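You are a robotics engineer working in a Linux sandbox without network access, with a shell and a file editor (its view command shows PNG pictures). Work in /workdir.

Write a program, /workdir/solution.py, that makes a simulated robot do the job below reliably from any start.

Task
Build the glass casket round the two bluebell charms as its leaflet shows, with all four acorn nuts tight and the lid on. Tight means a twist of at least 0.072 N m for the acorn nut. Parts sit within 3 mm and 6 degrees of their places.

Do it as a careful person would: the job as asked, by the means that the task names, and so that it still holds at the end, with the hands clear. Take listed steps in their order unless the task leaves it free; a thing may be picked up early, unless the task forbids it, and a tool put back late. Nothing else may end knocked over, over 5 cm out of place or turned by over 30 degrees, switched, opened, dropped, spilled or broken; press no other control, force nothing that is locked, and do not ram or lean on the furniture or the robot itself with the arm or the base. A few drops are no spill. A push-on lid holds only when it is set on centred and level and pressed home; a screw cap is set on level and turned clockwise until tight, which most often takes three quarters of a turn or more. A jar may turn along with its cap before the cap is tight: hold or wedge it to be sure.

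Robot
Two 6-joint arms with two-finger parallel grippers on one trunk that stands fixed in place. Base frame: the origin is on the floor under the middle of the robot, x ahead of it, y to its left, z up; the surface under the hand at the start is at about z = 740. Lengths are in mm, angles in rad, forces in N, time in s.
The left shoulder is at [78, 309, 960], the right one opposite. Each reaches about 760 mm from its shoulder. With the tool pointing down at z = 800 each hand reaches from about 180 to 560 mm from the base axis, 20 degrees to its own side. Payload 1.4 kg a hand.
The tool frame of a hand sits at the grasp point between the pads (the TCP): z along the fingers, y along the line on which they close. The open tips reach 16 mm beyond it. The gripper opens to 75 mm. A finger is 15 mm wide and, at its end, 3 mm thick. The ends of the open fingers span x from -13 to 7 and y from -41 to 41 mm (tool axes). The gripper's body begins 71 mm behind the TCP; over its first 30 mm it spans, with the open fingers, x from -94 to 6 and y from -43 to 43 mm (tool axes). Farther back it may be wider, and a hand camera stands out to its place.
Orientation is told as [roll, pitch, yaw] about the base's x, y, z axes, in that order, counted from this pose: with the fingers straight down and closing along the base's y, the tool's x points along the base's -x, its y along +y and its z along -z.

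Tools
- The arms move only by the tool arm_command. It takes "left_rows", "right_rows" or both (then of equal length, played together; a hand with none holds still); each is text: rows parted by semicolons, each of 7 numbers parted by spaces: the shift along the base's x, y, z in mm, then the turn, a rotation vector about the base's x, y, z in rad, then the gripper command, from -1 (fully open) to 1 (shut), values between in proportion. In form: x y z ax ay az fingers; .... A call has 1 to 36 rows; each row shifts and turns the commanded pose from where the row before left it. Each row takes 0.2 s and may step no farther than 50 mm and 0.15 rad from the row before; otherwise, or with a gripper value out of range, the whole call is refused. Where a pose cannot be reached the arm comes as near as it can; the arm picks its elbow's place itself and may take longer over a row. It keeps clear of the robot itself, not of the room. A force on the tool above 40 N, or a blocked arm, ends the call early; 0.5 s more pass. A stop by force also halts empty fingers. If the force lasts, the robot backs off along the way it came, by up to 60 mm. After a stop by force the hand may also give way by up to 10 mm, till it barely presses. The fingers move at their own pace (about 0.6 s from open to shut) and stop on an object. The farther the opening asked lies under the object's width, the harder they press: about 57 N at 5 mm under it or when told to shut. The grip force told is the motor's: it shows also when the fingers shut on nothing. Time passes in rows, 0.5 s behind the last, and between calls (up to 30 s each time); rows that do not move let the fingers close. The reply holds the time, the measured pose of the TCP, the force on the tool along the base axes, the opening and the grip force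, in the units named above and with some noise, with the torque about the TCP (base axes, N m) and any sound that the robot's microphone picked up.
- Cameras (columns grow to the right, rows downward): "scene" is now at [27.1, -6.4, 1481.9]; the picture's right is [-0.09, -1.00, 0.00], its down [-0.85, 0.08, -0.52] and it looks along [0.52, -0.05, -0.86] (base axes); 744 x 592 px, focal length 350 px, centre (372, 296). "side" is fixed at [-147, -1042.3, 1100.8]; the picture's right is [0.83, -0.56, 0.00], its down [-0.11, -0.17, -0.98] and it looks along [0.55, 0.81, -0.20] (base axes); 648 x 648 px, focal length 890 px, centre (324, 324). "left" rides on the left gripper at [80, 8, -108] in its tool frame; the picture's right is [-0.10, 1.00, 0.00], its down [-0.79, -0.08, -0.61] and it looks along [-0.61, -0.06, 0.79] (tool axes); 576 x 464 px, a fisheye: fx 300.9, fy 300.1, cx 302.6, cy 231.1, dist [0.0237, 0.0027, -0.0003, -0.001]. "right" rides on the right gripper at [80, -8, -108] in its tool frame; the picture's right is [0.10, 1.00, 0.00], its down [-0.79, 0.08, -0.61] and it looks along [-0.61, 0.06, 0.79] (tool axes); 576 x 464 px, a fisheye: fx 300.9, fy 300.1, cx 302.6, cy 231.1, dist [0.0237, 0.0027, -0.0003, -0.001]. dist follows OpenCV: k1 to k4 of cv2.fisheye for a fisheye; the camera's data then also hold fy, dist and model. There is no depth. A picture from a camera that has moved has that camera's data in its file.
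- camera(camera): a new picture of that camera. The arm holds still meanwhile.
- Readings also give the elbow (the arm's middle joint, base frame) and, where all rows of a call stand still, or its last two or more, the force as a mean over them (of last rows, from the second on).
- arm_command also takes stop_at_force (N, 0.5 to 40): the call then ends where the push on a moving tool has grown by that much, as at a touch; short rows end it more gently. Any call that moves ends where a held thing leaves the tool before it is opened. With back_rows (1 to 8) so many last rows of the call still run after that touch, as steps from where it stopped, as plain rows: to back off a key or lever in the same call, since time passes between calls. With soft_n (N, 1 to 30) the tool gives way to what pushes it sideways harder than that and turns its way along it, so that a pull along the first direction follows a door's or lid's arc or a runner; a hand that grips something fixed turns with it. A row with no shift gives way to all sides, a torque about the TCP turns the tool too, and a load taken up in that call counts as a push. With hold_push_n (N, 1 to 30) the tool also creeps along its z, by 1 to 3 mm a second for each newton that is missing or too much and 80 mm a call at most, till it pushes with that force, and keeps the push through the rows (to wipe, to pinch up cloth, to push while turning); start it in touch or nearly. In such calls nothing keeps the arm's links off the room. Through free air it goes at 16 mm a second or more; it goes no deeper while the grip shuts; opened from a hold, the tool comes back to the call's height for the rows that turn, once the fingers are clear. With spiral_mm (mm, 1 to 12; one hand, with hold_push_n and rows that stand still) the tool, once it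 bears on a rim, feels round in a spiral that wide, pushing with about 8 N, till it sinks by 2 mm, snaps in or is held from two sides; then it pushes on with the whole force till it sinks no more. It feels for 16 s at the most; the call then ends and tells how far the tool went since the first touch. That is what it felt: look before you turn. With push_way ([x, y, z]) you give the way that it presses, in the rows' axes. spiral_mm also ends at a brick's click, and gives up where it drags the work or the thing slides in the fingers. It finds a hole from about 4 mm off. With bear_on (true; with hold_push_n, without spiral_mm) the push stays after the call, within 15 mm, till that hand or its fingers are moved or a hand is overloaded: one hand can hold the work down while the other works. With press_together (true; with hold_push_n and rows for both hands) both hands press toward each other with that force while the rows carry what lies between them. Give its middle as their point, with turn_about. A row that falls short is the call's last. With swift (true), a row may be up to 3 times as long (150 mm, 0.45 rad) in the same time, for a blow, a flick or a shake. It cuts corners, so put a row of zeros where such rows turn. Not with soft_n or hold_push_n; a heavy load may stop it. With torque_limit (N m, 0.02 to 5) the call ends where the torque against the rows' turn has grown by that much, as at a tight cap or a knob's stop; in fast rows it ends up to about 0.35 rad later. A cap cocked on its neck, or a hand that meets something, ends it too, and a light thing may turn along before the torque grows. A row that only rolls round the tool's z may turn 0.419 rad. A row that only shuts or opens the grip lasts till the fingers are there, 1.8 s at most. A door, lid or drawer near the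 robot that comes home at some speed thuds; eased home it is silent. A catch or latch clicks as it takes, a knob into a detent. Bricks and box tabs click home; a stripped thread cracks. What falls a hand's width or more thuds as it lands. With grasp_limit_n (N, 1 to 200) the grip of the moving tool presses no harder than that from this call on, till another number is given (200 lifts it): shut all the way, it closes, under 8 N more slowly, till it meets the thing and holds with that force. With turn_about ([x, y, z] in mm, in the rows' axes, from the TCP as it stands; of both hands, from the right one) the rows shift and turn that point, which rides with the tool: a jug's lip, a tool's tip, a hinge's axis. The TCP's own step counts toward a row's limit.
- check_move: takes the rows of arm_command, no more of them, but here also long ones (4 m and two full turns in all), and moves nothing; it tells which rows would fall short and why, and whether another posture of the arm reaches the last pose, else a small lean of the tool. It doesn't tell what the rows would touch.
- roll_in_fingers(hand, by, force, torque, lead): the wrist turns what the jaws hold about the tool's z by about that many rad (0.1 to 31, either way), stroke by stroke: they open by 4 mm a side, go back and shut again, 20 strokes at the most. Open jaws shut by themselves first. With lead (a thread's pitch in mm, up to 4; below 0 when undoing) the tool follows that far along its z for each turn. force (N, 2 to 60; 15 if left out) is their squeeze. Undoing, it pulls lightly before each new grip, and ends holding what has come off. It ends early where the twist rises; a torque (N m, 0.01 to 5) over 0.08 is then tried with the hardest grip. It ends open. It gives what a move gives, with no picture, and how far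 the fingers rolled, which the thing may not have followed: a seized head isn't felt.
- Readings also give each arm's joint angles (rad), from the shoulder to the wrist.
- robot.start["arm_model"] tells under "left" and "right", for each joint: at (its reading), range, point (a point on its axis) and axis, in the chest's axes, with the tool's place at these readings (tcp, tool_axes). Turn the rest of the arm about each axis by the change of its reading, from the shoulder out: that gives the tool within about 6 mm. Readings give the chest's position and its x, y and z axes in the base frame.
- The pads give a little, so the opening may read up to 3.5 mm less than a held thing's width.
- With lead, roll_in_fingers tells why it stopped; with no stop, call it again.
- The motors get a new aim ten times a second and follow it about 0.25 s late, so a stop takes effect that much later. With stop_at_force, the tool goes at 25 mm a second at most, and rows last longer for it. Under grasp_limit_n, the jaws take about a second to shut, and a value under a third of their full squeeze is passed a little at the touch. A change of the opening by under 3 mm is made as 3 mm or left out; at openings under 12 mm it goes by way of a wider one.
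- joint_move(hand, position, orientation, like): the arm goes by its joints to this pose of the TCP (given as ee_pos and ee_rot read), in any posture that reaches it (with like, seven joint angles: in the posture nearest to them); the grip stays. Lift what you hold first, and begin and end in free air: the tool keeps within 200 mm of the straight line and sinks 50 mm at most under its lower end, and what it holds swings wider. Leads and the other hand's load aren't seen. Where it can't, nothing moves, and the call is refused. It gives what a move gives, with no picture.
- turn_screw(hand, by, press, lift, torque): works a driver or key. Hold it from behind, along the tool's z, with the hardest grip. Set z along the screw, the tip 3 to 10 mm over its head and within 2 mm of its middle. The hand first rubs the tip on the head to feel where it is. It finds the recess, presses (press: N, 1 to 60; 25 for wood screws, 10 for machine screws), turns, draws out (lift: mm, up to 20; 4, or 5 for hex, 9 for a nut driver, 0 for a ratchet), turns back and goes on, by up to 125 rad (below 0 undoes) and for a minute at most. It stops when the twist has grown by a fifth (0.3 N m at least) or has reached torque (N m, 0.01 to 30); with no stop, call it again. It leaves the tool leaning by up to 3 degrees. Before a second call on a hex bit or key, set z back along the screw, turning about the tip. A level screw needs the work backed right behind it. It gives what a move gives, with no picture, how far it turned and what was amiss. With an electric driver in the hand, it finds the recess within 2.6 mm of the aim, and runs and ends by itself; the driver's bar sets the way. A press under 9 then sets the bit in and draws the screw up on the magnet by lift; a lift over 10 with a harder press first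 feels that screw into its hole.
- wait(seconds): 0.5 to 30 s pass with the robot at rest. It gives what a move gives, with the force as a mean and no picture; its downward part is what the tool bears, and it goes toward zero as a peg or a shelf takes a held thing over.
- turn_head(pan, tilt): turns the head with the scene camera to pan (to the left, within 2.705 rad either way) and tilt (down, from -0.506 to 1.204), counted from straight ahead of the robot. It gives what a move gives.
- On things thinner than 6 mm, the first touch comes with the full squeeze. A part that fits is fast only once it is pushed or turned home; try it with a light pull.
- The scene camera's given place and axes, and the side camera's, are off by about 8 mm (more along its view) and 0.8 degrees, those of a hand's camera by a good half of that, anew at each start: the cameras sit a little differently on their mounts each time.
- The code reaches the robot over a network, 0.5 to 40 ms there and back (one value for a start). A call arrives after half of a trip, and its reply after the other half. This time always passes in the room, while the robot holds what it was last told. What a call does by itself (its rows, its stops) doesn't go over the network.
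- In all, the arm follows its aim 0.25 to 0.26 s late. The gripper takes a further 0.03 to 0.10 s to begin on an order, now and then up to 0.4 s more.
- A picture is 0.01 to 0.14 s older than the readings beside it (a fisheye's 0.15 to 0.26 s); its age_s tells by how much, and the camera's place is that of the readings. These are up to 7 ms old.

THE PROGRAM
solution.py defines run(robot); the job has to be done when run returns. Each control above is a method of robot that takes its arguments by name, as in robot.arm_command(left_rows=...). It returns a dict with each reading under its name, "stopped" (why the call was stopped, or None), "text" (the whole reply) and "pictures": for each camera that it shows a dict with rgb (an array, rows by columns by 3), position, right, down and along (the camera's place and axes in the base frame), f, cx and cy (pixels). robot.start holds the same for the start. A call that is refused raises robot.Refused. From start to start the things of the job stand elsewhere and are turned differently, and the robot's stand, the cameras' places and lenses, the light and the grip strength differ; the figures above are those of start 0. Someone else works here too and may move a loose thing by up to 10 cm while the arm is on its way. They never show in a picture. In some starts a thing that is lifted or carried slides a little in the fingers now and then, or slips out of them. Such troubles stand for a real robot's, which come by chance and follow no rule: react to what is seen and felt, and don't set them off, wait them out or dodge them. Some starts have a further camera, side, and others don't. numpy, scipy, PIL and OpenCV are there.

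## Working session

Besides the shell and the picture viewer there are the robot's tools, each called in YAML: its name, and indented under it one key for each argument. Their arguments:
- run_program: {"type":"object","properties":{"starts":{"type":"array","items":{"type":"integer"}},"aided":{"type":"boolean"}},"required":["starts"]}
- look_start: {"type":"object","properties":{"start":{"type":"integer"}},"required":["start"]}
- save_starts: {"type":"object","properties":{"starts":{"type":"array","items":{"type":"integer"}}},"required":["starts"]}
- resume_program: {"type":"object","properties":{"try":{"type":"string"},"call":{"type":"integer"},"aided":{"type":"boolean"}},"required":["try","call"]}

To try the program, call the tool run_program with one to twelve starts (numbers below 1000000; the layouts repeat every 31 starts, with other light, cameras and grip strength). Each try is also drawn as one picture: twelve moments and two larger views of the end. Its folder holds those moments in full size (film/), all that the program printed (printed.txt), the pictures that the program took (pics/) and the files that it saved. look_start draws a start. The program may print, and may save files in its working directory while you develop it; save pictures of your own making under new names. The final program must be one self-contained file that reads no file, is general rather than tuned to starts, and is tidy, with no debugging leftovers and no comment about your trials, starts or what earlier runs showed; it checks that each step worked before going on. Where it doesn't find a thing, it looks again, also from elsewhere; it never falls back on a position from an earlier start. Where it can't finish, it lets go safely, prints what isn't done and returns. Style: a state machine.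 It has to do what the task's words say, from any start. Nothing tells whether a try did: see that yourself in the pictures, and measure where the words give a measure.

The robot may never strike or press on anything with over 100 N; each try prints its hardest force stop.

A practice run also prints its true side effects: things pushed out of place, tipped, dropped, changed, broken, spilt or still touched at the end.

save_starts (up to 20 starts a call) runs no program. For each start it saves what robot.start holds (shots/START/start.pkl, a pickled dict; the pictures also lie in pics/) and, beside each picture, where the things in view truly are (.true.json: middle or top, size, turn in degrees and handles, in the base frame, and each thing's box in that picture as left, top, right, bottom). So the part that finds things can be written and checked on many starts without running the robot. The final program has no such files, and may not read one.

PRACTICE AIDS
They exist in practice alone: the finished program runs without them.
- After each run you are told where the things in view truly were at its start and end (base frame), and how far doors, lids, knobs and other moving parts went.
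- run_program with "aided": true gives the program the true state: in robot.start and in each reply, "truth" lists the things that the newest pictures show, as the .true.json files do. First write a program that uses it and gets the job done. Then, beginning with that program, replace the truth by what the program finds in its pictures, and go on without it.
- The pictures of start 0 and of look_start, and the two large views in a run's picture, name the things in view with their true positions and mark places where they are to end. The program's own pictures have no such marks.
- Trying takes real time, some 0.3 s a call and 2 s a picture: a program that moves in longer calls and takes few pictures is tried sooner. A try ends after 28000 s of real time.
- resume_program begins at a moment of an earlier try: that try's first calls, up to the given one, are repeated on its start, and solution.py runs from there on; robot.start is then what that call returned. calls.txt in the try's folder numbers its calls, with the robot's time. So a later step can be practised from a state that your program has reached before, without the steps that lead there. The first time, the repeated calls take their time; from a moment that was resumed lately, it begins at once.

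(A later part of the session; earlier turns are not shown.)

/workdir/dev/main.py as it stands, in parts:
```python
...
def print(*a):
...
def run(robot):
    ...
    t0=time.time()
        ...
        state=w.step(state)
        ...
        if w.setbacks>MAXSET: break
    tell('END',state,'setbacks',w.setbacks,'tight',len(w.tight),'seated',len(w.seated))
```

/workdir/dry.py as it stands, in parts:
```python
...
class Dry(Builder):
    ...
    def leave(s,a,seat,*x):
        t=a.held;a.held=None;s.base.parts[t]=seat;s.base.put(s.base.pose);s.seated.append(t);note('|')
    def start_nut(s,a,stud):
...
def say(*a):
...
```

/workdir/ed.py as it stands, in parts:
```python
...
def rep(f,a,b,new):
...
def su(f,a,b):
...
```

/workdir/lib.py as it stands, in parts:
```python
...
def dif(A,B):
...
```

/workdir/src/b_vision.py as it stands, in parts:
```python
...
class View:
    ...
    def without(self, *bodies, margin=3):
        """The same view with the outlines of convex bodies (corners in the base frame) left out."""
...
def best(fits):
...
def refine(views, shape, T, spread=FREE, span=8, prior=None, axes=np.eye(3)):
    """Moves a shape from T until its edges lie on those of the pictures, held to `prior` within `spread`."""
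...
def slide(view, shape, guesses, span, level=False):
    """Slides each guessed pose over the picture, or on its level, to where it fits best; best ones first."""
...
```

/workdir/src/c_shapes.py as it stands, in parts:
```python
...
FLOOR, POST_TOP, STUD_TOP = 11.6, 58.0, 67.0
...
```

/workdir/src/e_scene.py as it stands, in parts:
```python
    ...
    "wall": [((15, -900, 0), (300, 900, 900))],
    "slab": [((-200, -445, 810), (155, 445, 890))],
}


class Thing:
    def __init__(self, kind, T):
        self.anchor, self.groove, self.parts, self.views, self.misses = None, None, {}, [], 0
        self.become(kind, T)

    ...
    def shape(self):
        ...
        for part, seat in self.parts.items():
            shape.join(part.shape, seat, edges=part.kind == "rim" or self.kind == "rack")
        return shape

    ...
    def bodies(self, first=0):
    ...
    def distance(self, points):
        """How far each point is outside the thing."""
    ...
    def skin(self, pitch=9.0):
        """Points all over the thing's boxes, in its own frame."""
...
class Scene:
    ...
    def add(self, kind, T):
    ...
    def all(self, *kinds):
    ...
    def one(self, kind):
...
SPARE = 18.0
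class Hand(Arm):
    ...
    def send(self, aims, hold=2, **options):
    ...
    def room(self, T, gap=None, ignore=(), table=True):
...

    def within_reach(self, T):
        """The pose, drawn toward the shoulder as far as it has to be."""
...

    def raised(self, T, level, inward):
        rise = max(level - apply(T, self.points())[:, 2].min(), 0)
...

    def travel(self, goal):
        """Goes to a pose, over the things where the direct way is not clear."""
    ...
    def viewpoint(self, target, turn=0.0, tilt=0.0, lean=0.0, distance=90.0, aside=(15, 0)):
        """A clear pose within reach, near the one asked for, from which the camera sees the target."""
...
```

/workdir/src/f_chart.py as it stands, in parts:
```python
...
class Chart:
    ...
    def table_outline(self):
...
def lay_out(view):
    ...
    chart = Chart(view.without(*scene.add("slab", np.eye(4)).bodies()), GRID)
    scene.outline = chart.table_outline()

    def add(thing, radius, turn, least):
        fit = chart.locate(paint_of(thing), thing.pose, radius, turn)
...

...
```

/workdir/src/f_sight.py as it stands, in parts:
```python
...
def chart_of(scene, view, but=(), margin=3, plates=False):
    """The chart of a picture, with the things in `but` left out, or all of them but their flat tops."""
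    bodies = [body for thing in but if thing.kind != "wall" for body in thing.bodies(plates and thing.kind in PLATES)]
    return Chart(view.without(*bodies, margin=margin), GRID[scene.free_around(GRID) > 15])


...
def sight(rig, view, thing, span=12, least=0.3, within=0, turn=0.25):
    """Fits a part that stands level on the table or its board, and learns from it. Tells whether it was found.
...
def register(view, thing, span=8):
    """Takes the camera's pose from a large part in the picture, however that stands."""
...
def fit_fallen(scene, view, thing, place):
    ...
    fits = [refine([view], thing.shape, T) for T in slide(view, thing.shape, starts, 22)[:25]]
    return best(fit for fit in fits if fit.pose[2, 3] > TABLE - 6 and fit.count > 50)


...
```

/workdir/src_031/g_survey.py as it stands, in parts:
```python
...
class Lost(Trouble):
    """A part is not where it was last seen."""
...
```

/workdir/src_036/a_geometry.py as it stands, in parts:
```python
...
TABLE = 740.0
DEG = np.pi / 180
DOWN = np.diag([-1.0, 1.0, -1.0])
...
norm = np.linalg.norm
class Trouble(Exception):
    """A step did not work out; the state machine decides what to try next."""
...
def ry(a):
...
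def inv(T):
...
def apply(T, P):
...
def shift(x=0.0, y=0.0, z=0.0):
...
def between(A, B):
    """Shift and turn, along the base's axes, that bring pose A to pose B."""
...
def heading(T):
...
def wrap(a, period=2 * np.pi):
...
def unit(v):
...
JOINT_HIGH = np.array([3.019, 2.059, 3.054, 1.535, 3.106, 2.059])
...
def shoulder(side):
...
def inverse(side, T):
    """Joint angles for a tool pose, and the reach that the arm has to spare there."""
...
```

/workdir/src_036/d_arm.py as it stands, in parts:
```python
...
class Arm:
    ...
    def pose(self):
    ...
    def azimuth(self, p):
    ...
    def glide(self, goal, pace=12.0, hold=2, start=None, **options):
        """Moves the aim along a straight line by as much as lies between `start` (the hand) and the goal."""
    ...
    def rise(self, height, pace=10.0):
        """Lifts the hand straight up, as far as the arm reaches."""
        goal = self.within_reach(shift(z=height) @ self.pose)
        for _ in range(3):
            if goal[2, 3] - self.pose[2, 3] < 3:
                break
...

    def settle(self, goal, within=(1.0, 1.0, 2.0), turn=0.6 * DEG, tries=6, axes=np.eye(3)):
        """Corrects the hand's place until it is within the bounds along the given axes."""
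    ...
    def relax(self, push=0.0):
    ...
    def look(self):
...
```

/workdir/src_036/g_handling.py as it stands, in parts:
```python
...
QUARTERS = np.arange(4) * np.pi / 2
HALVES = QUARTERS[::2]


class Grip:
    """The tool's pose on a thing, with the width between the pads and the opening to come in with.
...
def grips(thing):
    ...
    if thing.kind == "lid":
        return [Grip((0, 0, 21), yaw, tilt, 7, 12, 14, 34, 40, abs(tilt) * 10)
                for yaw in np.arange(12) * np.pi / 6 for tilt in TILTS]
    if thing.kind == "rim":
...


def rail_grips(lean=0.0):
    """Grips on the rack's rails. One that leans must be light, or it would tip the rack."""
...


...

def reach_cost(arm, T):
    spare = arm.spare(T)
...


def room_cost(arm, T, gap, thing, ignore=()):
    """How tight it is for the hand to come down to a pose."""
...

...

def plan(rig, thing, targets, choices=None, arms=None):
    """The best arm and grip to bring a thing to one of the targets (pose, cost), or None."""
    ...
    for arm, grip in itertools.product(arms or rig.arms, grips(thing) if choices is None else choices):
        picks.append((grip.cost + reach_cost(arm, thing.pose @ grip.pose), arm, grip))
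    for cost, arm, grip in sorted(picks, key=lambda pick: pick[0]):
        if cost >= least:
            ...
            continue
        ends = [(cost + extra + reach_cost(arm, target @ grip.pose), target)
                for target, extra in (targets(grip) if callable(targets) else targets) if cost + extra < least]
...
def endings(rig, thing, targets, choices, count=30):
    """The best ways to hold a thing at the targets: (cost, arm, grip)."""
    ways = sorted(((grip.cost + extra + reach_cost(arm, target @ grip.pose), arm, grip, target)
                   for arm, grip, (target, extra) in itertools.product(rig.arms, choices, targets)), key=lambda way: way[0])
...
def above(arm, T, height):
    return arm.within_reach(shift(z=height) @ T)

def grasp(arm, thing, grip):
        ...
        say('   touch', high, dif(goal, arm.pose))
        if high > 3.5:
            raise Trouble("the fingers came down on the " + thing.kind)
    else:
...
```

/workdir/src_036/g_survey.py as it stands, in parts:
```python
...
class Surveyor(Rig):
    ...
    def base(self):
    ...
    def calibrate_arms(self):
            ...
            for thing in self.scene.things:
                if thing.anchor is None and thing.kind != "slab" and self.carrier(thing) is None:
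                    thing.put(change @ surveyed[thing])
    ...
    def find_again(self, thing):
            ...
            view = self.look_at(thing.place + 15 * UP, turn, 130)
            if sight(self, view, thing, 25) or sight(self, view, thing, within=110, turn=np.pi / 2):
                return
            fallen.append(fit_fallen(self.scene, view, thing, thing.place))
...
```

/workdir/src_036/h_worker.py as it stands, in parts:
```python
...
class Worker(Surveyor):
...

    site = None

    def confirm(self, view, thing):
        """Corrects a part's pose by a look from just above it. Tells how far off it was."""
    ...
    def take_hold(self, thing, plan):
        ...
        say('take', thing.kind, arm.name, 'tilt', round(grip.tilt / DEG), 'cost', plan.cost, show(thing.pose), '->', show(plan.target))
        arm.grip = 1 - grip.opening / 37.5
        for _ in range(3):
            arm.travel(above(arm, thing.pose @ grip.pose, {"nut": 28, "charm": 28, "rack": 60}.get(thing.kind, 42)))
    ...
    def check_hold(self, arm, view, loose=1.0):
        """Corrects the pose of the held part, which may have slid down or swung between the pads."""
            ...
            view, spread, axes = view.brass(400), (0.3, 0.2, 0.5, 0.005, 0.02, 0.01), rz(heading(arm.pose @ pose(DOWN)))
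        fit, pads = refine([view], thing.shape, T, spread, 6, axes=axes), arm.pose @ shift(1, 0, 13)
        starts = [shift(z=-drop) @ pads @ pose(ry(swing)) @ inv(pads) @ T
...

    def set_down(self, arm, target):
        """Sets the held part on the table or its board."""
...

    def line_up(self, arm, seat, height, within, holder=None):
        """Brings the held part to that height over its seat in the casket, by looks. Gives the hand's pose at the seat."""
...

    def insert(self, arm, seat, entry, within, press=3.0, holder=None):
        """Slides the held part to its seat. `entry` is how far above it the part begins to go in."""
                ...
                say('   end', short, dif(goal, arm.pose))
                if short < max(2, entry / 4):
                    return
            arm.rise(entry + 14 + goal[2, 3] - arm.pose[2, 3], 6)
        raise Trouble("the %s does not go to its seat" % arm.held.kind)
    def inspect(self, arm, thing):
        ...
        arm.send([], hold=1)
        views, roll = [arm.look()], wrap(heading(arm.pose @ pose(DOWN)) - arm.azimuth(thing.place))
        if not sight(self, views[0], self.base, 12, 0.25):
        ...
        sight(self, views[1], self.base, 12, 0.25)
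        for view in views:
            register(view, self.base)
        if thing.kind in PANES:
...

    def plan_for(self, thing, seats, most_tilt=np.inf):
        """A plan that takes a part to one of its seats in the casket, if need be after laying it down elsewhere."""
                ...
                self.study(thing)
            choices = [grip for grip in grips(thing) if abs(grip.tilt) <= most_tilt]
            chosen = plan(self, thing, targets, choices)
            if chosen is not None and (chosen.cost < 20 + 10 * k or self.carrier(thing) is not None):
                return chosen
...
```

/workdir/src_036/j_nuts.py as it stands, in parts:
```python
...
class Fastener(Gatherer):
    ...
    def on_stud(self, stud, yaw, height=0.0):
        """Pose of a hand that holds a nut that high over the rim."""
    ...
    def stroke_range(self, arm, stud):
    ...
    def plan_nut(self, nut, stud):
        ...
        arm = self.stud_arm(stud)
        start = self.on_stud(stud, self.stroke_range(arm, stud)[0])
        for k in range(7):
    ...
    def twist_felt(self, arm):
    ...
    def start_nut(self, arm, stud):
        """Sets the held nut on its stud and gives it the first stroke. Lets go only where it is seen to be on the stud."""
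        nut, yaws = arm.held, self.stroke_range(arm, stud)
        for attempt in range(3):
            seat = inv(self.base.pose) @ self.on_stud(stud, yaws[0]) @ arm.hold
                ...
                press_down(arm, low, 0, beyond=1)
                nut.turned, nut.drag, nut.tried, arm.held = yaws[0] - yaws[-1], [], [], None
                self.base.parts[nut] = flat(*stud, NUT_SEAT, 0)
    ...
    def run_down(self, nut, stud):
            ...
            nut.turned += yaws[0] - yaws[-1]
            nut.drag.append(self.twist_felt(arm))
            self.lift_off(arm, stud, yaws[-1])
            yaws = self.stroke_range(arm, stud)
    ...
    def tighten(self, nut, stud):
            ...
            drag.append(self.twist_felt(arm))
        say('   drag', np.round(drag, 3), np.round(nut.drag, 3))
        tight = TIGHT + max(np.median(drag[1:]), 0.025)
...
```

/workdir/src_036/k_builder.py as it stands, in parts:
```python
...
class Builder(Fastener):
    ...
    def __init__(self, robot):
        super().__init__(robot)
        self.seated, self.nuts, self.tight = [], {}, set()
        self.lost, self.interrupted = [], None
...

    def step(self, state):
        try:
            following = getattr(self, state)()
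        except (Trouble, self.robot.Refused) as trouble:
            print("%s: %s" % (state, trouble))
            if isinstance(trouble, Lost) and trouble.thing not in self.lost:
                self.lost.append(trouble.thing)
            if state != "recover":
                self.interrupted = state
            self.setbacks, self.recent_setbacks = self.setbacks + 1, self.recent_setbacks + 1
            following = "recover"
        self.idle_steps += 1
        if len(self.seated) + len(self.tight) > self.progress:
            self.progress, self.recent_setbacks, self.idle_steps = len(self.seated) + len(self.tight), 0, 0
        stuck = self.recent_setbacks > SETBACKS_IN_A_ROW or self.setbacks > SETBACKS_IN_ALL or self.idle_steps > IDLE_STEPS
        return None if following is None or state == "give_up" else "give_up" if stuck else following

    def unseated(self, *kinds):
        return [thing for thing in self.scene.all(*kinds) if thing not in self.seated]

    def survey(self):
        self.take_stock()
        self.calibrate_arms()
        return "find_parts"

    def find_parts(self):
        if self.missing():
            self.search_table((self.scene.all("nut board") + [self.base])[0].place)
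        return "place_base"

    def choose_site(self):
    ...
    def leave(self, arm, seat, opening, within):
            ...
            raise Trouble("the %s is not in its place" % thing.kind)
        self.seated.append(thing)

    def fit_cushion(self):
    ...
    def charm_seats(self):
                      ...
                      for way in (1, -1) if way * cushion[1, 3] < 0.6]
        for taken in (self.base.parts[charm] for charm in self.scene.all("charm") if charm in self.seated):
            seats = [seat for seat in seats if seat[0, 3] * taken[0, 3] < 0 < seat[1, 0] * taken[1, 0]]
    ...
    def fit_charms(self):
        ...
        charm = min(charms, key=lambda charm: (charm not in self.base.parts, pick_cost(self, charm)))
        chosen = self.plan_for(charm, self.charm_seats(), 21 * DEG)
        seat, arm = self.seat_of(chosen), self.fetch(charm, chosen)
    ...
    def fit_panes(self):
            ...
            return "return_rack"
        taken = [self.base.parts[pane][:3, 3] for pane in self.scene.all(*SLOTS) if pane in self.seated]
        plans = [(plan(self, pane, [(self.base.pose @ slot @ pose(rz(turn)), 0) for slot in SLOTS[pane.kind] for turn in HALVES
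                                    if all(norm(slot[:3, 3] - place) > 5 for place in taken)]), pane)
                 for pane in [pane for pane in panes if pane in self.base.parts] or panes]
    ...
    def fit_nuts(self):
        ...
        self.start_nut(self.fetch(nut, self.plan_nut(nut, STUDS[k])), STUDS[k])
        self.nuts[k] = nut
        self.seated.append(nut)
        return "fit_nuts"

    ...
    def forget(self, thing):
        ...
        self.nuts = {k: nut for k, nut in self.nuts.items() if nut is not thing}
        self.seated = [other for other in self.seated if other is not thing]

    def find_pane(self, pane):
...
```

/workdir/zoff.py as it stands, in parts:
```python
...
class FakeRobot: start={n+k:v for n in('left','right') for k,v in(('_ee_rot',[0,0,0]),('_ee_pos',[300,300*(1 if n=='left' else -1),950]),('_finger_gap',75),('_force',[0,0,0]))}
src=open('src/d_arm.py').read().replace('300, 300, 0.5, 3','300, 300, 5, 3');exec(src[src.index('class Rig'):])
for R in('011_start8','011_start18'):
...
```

```bash
cd /workdir && cat > e1.py <<'EOF'
from ed import *
# guard
su('e_scene.py','''    "slab": [((-200, -445, 810), (155, 445, 890))],
''','''    "slab": [((-200, -445, 810), (155, 445, 890))],
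    "guard": [((-200, -460, 795), (172, 460, 905))],
''')
su('f_chart.py','''    scene.outline = chart.table_outline()
''','''    scene.outline = chart.table_outline()
    scene.add("guard", np.eye(4))
''')
su('f_sight.py','''if thing.kind != "wall" for body''','''if thing.kind not in ("wall", "guard") for body''')
su('g_survey.py','''thing.kind != "slab" and''','''thing.kind not in ("slab", "guard") and''')
# seated flag, failures
su('e_scene.py','''        self.anchor, self.groove, self.parts, self.views, self.misses = None, None, {}, [], 0
''','''        self.anchor, self.groove, self.parts, self.views = None, None, {}, []
        self.seated, self.misses, self.failures = False, 0, []
''')
su('e_scene.py','''edges=part.kind == "rim" or self.kind == "rack")''','''edges=part.kind == "rim" and part.seated or self.kind == "rack")''')
# reach
rep('e_scene.py','    def within_reach(self, T):','    def raised(','''    def within_reach(self, T, spare=SPARE):
        """The pose, drawn toward the shoulder as far as it has to be."""
        inward = -np.r_[unit(T[:2, 3] - shoulder(self.side)[:2]), 0]
        for _ in range(40):
            q, reach = inverse(self.side, T)
            if min(reach, 1000 * (JOINT_HIGH[3] - 0.06 - q[3] + self.errors[3])) > spare:
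                break
            T = shift(*3 * inward) @ T
        return T

''')
su('d_arm.py','''        goal = self.within_reach(shift(z=height) @ self.pose)
        for _ in range(3):
''','''        goal = shift(z=height) @ self.pose
        while goal[2, 3] > self.pose[2, 3] + 8 and self.spare(goal) < min(0, self.spare(self.pose)):
            goal = shift(z=-3) @ goal
        for _ in range(3):
''')
su('g_handling.py','''    return arm.within_reach(shift(z=height) @ T)''','''    return arm.within_reach(shift(z=height) @ T, 8)''')
rep('g_handling.py','def reach_cost(arm, T):','def room_cost(','''def reach_cost(arm, T, lift=30):
    """How near the arm is to the end of its reach at a pose, and that much above it."""
    spare = arm.spare(T)
    if spare >= 8:
        spare = min(spare, arm.spare(shift(z=lift) @ T))
    return np.inf if spare < 8 or arm.distance(T[:3, 3]) < 130 else max(45 - spare, 0) ** 2 / 150


def seating_cost(arm, T):
    return 2 * reach_cost(arm, T, 60)


def failure_cost(arm, grip, thing):
    return 6 * sum(other is arm and norm(between(failed.pose, grip.pose)[3:]) < 0.22 for other, failed in thing.failures)


''')
su('g_handling.py','def plan(rig, thing, targets, choices=None, arms=None):','def plan(rig, thing, targets, choices=None, arms=None, end_cost=reach_cost):')
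su('g_handling.py','''        picks.append((grip.cost + reach_cost(arm, thing.pose @ grip.pose), arm, grip))
    for cost''','''        picks.append((grip.cost + failure_cost(arm, grip, thing) + reach_cost(arm, thing.pose @ grip.pose), arm, grip))
    for cost''')
su('g_handling.py','ends = [(cost + extra + reach_cost(arm, target @ grip.pose), target)','ends = [(cost + extra + end_cost(arm, target @ grip.pose), target)')
su('g_handling.py','ways = sorted(((grip.cost + extra + reach_cost(arm, target @ grip.pose), arm, grip, target)','ways = sorted(((grip.cost + extra + seating_cost(arm, target @ grip.pose), arm, grip, target)')
su('g_handling.py','''        return [Grip((0, 0, 21), yaw, tilt, 7, 12, 14, 34, 40, abs(tilt) * 10)
''','''        return [Grip((0, 0, 21), yaw, tilt, 7, 12, 14, 34, 40, abs(tilt) * 10 + 6 * abs(np.cos(yaw)))
''')
su('g_handling.py','''def rail_grips(lean=0.0):''','''def seating_grips(thing):
    """The grips from which the camera sees well enough how a part goes to its seat."""
    choices = [grip for grip in grips(thing) if thing.kind != "charm" or abs(grip.tilt) < 21 * DEG]
    for grip in choices if thing.kind in COVERS else ():
        grip.cost += max(grip.tilt / DEG - 20, 0)
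    return choices


def rail_grips(lean=0.0):''')
su('g_handling.py','''HALVES = QUARTERS[::2]
''','''HALVES = QUARTERS[::2]
COVERS = ("rim", "lid")
''')
su('g_handling.py','''        if high > 3.5:
''','''        if high > {"nut": 6.5, "charm": 5}.get(thing.kind, 3.5):
''')
su('h_worker.py','def plan_for(self, thing, seats, most_tilt=np.inf):','def plan_for(self, thing, seats):')
su('h_worker.py','''            choices = [grip for grip in grips(thing) if abs(grip.tilt) <= most_tilt]
            chosen = plan(self, thing, targets, choices)
''','''            choices = seating_grips(thing)
            chosen = plan(self, thing, targets, choices, end_cost=seating_cost)
''')
su('k_builder.py','self.plan_for(charm, self.charm_seats(), 21 * DEG)','self.plan_for(charm, self.charm_seats())')
su('k_builder.py','''for place in taken)]), pane)''','''for place in taken)], end_cost=seating_cost), pane)''')
# attempts
su('h_worker.py','''    site = None

    def confirm(''','''    site = attempt = None

    def confirm(''')
su('h_worker.py','''        arm.grip = 1 - grip.opening / 37.5
        for _ in range(3):''','''        arm.grip, self.attempt = 1 - grip.opening / 37.5, (thing, plan)
        for _ in range(3):''')
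# check_hold
rep('h_worker.py','''        fit, pads = refine([view], thing.shape, T, spread, 6, axes=axes)''','''    def set_down(''','''        elif abs(T[:3, 2] @ unit(T[:3, 3] - view.pose[:3, 3])) < 0.35:
            spread = spread / 5
        fit, pads = refine([view], thing.shape, T, spread, 6, axes=axes), arm.pose @ shift(1, 0, 13)
        starts = [shift(z=-drop) @ pads @ pose(ry(swing)) @ inv(pads) @ T
                  for drop in np.arange(0, 9, 1.5) for swing in np.arange(-24, 25, 3) * DEG]
        rival = best(refine([view], thing.shape, start, spread, 6, axes=axes) for start in slide(view, thing.shape, starts, 1)[:8])
        say('   hold', thing.kind, fit.score, fit.count, dif(arm.hold, inv(arm.pose) @ fit.pose), rival.score, rival.count, rival.pose is not None and dif(fit.pose, rival.pose))
        if rival.score > fit.score + 0.07 and rival.score * rival.count > 1.1 * fit.score * fit.count:
            fit = rival
        if fit.score > 0.2:
            arm.hold = inv(arm.pose) @ fit.pose

''')
rep('h_worker.py','    def line_up(','    def insert(','''    def peek(self, arm, hover):
        """Finds the casket from beside a pose in which the held part would hide it."""
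        aside = [shift(z=15) @ shift(*90 * unit(np.r_[hover[:2, 1] * side, 0]) + (0, 0, rise)) @ hover for rise in (0, 30) for side in (1, -1)]
        for T in sorted((arm.within_reach(T) for T in aside), key=lambda T: (arm.spare(T) < 8 or arm.room(T) < 12, T[2, 3] // 10, arm.distance(T[:3, 3])))[:2]:
            arm.travel(T)
            view = arm.look()
            self.check_hold(arm, view)
            if sight(self, view, self.base, 12, 0.25) or sight(self, view, self.base, within=110, turn=0.8):
                return
        raise Lost(self.base)

    def line_up(self, arm, seat, height, within, holder=None):
        """Brings the held part to that height over its seat in the casket, by looks. Gives the hand's pose at the seat."""
        holder, hides = holder or self.base, arm.held.kind in COVERS
        hover = max(height + 16, STUD_TOP + 6 - seat[2, 3])

        def goal(z):
            return shift(z=z) @ holder.pose @ seat @ inv(arm.hold)

        if hides:
            self.peek(arm, goal(hover))
        arm.travel(above(arm, goal(0), hover))
        for k in range(6):
            view = arm.look()
            self.check_hold(arm, view)
            if not sight(self, view, holder, 5 if k or hides else 12, 0.25) and not hides:
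                raise Lost(holder)
            miss = between(arm.pose @ arm.hold, goal(height) @ arm.hold)
            say('   miss', miss[:3], miss[3:] / DEG)
            if k and norm(miss[:2]) < within * (0.9 + 0.1 * k) and abs(miss[5]) < within / 60 and abs(miss[2]) < 2.5:
                break
            if arm.spare(goal(0)) < 2:
                raise Trouble("the %s cannot be seated as it is held" % arm.held.kind)
            if k == 0:
                if hover > height + 16:
                    arm.settle(goal(hover - 10), (1, 1, 3), 0.8 * DEG, 4)
                arm.glide(goal(height + 1), pace=6, hold=1)
            arm.settle(goal(height), (0.6 * within, 0.6 * within, 1.5), within / 90, 8)
            arm.send([], hold=1)
        holder.anchor = None
        return goal(0)

''')
su('h_worker.py','''                if short < max(2, entry / 4):
                    return
''','''                if short < max(2, entry / 4):
                    return arm.relax(9)
''')
rep('h_worker.py','''        views, roll = [arm.look()], wrap(''','''        for view in views:
            register(''','''        views, roll = [], wrap(heading(arm.pose @ pose(DOWN)) - arm.azimuth(thing.place))
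        for turn in (None, roll - 1.3 * np.sign(roll), roll / 2, -roll / 2):
            if turn is not None:
                arm.travel(arm.viewpoint(thing.middle, turn, distance=70))
            view = arm.look()
            if sight(self, view, self.base, 12, 0.25) or sight(self, view, self.base, within=60):
                views.append(view)
            if len(views) == 2:
                break
        if not views:
            raise Lost(self.base)
''')
su('j_nuts.py','start = self.on_stud(stud, self.stroke_range(arm, stud)[0])','start = self.on_stud(stud, self.stroke_range(arm, stud)[1])')
su('j_nuts.py','nut, yaws = arm.held, self.stroke_range(arm, stud)\n','nut, yaws = arm.held, self.stroke_range(arm, stud)[1:]\n')
su('j_nuts.py','nut.turned, nut.drag, nut.tried, arm.held = yaws[0] - yaws[-1], [], [], None','nut.turned, nut.tried, arm.held = yaws[0] - yaws[-1], [], None')
su('j_nuts.py','''            nut.drag.append(self.twist_felt(arm))
''','')
su('j_nuts.py',', np.round(nut.drag, 3))',')')
# fallen things
su('f_sight.py','''    return best(fit for fit in fits if fit.pose[2, 3] > TABLE - 6 and fit.count > 50)''','''    base = scene.one("base")
    return best(fit for fit in fits if fit.pose[2, 3] > TABLE - 6 and fit.count > 50
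                and (thing is base or base.distance(apply(fit.pose, thing.skin())).min() > -4))''')
su('g_survey.py','''            if sight(self, view, thing, 25) or sight(self, view, thing, within=110, turn=np.pi / 2):
''','''            apart = view if thing is self.base else view.without(*self.base.bodies())
            if sight(self, apart, thing, 25) or sight(self, apart, thing, within=110, turn=np.pi / 2):
''')
# builder
su('k_builder.py','self.seated, self.nuts, self.tight = [], {}, set()','self.nuts, self.tight = {}, set()')
rep('k_builder.py','    def step(self, state):','    def survey(','''    def step(self, state):
        self.attempt = None
        try:
            following = getattr(self, state)()
        except (Trouble, self.robot.Refused, ArithmeticError, LookupError, TypeError, ValueError, cv2.error) as trouble:
            print("%s: %s" % (state, trouble))
            say(*[] if isinstance(trouble, Trouble) else [print(traceback.format_exc()[-900:])])
            self.note_setback(state, trouble)
            following = "recover"
        self.idle_steps += 1
        progress = sum(thing.seated for thing in self.scene.things) + len(self.tight)
        if progress > self.progress:
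            self.progress, self.recent_setbacks, self.idle_steps = progress, 0, 0
        stuck = self.recent_setbacks > SETBACKS_IN_A_ROW or self.setbacks > SETBACKS_IN_ALL or self.idle_steps > IDLE_STEPS
        return None if following is None or state == "give_up" else "give_up" if stuck else following

    def note_setback(self, state, trouble):
        self.setbacks, self.recent_setbacks = self.setbacks + 1, self.recent_setbacks + 1
        if isinstance(trouble, Lost) and trouble.thing not in self.lost:
            self.lost.append(trouble.thing)
        if self.attempt is not None:
            thing, chosen = self.attempt
            thing.failures.append((chosen.arm, chosen.grip))
        if state != "recover":
            self.interrupted = state

    def unseated(self, *kinds):
        return [thing for thing in self.scene.all(*kinds) if not thing.seated]

''')
su('k_builder.py','''        self.seated.append(thing)
''','''        thing.seated = True
''')
su('k_builder.py','if charm in self.seated)','if charm.seated)')
su('k_builder.py','if pane in self.seated]','if pane.seated]')
su('k_builder.py','''        self.nuts[k] = nut
        self.seated.append(nut)
''','''        self.nuts[k], nut.seated = nut, True
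''')
su('k_builder.py','''        self.seated = [other for other in self.seated if other is not thing]
''','')
EOF
python3 e1.py && sed -i 's/s.seated.append(t)/t.seated=True/' dry.py && sed -i "s/len(w.seated)/sum(t.seated for t in w.scene.things)/" dev/main.py && grep -n "seated" src/*.py dev/main.py | cut -c1-150; cat layouts.py
```

```text
src/e_scene.py:53:        self.seated, self.misses, self.failures = False, 0, []
src/e_scene.py:66:            shape.join(part.shape, seat, edges=part.kind == "rim" and part.seated or self.kind == "rack")
src/h_worker.py:175:                raise Trouble("the %s cannot be seated as it is held" % arm.held.kind)
src/k_builder.py:33:        progress = sum(thing.seated for thing in self.scene.things) + len(self.tight)
src/k_builder.py:49:    def unseated(self, *kinds):
src/k_builder.py:50:        return [thing for thing in self.scene.all(*kinds) if not thing.seated]
src/k_builder.py:114:        """Lets go of a part in the casket. It counts as seated if it is seen within those bounds (mm across, mm up, tilt, turn).
src/k_builder.py:131:        thing.seated = True
src/k_builder.py:134:        for cushion in self.unseated("cushion"):
src/k_builder.py:147:        for taken in (self.base.parts[charm] for charm in self.scene.all("charm") if charm.seated):
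src/k_builder.py:152:        charms = self.unseated("charm")
src/k_builder.py:163:        rack, panes = self.scene.one("rack"), self.unseated(*SLOTS)
src/k_builder.py:166:        taken = [self.base.parts[pane][:3, 3] for pane in self.scene.all(*SLOTS) if pane.seated]
src/k_builder.py:193:        for nut in self.unseated("nut") if self.unseated("rim") else ():
src/k_builder.py:207:        for rim in self.unseated("rim"):
src/k_builder.py:220:        k, nut = min(itertools.product(free, self.unseated("nut")),
src/k_builder.py:223:        self.nuts[k], nut.seated = nut, True
src/k_builder.py:234:        for lid in self.unseated("lid"):
src/k_builder.py:302:        lacking = [thing.kind for thing in self.unseated("cushion", "charm", *SLOTS, "rim", "nut", "lid")] + self.missing()
dev/main.py:16:    tell('END',state,'setbacks',w.setbacks,'tight',len(w.tight),'seated',sum(t.seated for t in w.scene.things))
from sv import *
import builtins
def say(*a): pass
import lib; lib.say=say
def truth_layout(s):
    seen={}
    for f in sorted(glob.glob(f'/workdir/shots/{s}/pics/*.true.json')):
        for t in json.load(open(f))['things']: seen[(t['name'],tuple(t['centre']))]=t
    return list(seen.values())
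def make(s):
    t=truth_layout(s);sc=true_things(t)
    st=pickle.load(open(f'/workdir/shots/{s}/start.pkl','rb'));v=View(st['pictures']['scene'])
    f=lay_out(v)
    both=[k for k in('base','cushion','lid','rim') if f.all(k) and sc.all(k) and norm(f.one(k).place-sc.one(k).place)<40]
    ch=rigid_match(np.array([f.one(k).place for k in both]),np.array([sc.one(k).place for k in both])) if len(both)>1 else np.eye(4)
    out=[(x.kind,x.pose) for x in sc.things]+[(x.kind,ch@x.pose) for x in f.all('leaflet','wall','bead board')]+[('slab',np.eye(4))]
    return out,apply(ch,np.c_[f.outline,0*f.outline[:,0]])[:,:2].astype(np.float32),len(both)
class FakeRobot:
    def __init__(s): s.start=pickle.load(open('/workdir/shots/0/start.pkl','rb'))
_L={}
def layout(s,cls=None):
    if not _L: _L.update(pickle.load(open('/workdir/layouts.pkl','rb')))
    w=(cls or Worker)(FakeRobot());things,w.scene.outline,_=_L[s]
    for k,T in things:
        if k=='charm': T=T@shift(-9)*1.0
        if k=='nut' and slant(T)>.5:
            m=apply(T,(0,0,7));T=lying(m,np.arctan2(T[1,2],T[0,2]),740+8*(m[2]>751))
        w.scene.add(k,T.copy())
    R=w.scene.one('rack');R.parts={p:inv(R.pose)@p.pose for p in w.scene.all('long pane','short pane')}
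    return w
if __name__=='__main__':
    from multiprocessing import Pool
    r=dict(enumerate(Pool(8).map(make,range(31))));pickle.dump(r,open('/workdir/layouts.pkl','wb'))
    for s,(th,o,n) in r.items():
        ks=[k for k,_ in th];print(s,n,'L',ks.count('leaflet'),'B',ks.count('bead board'),'n',ks.count('nut'),'c',ks.count('charm'),'p',sum('pane' in k for k in ks),end=' | ')
```

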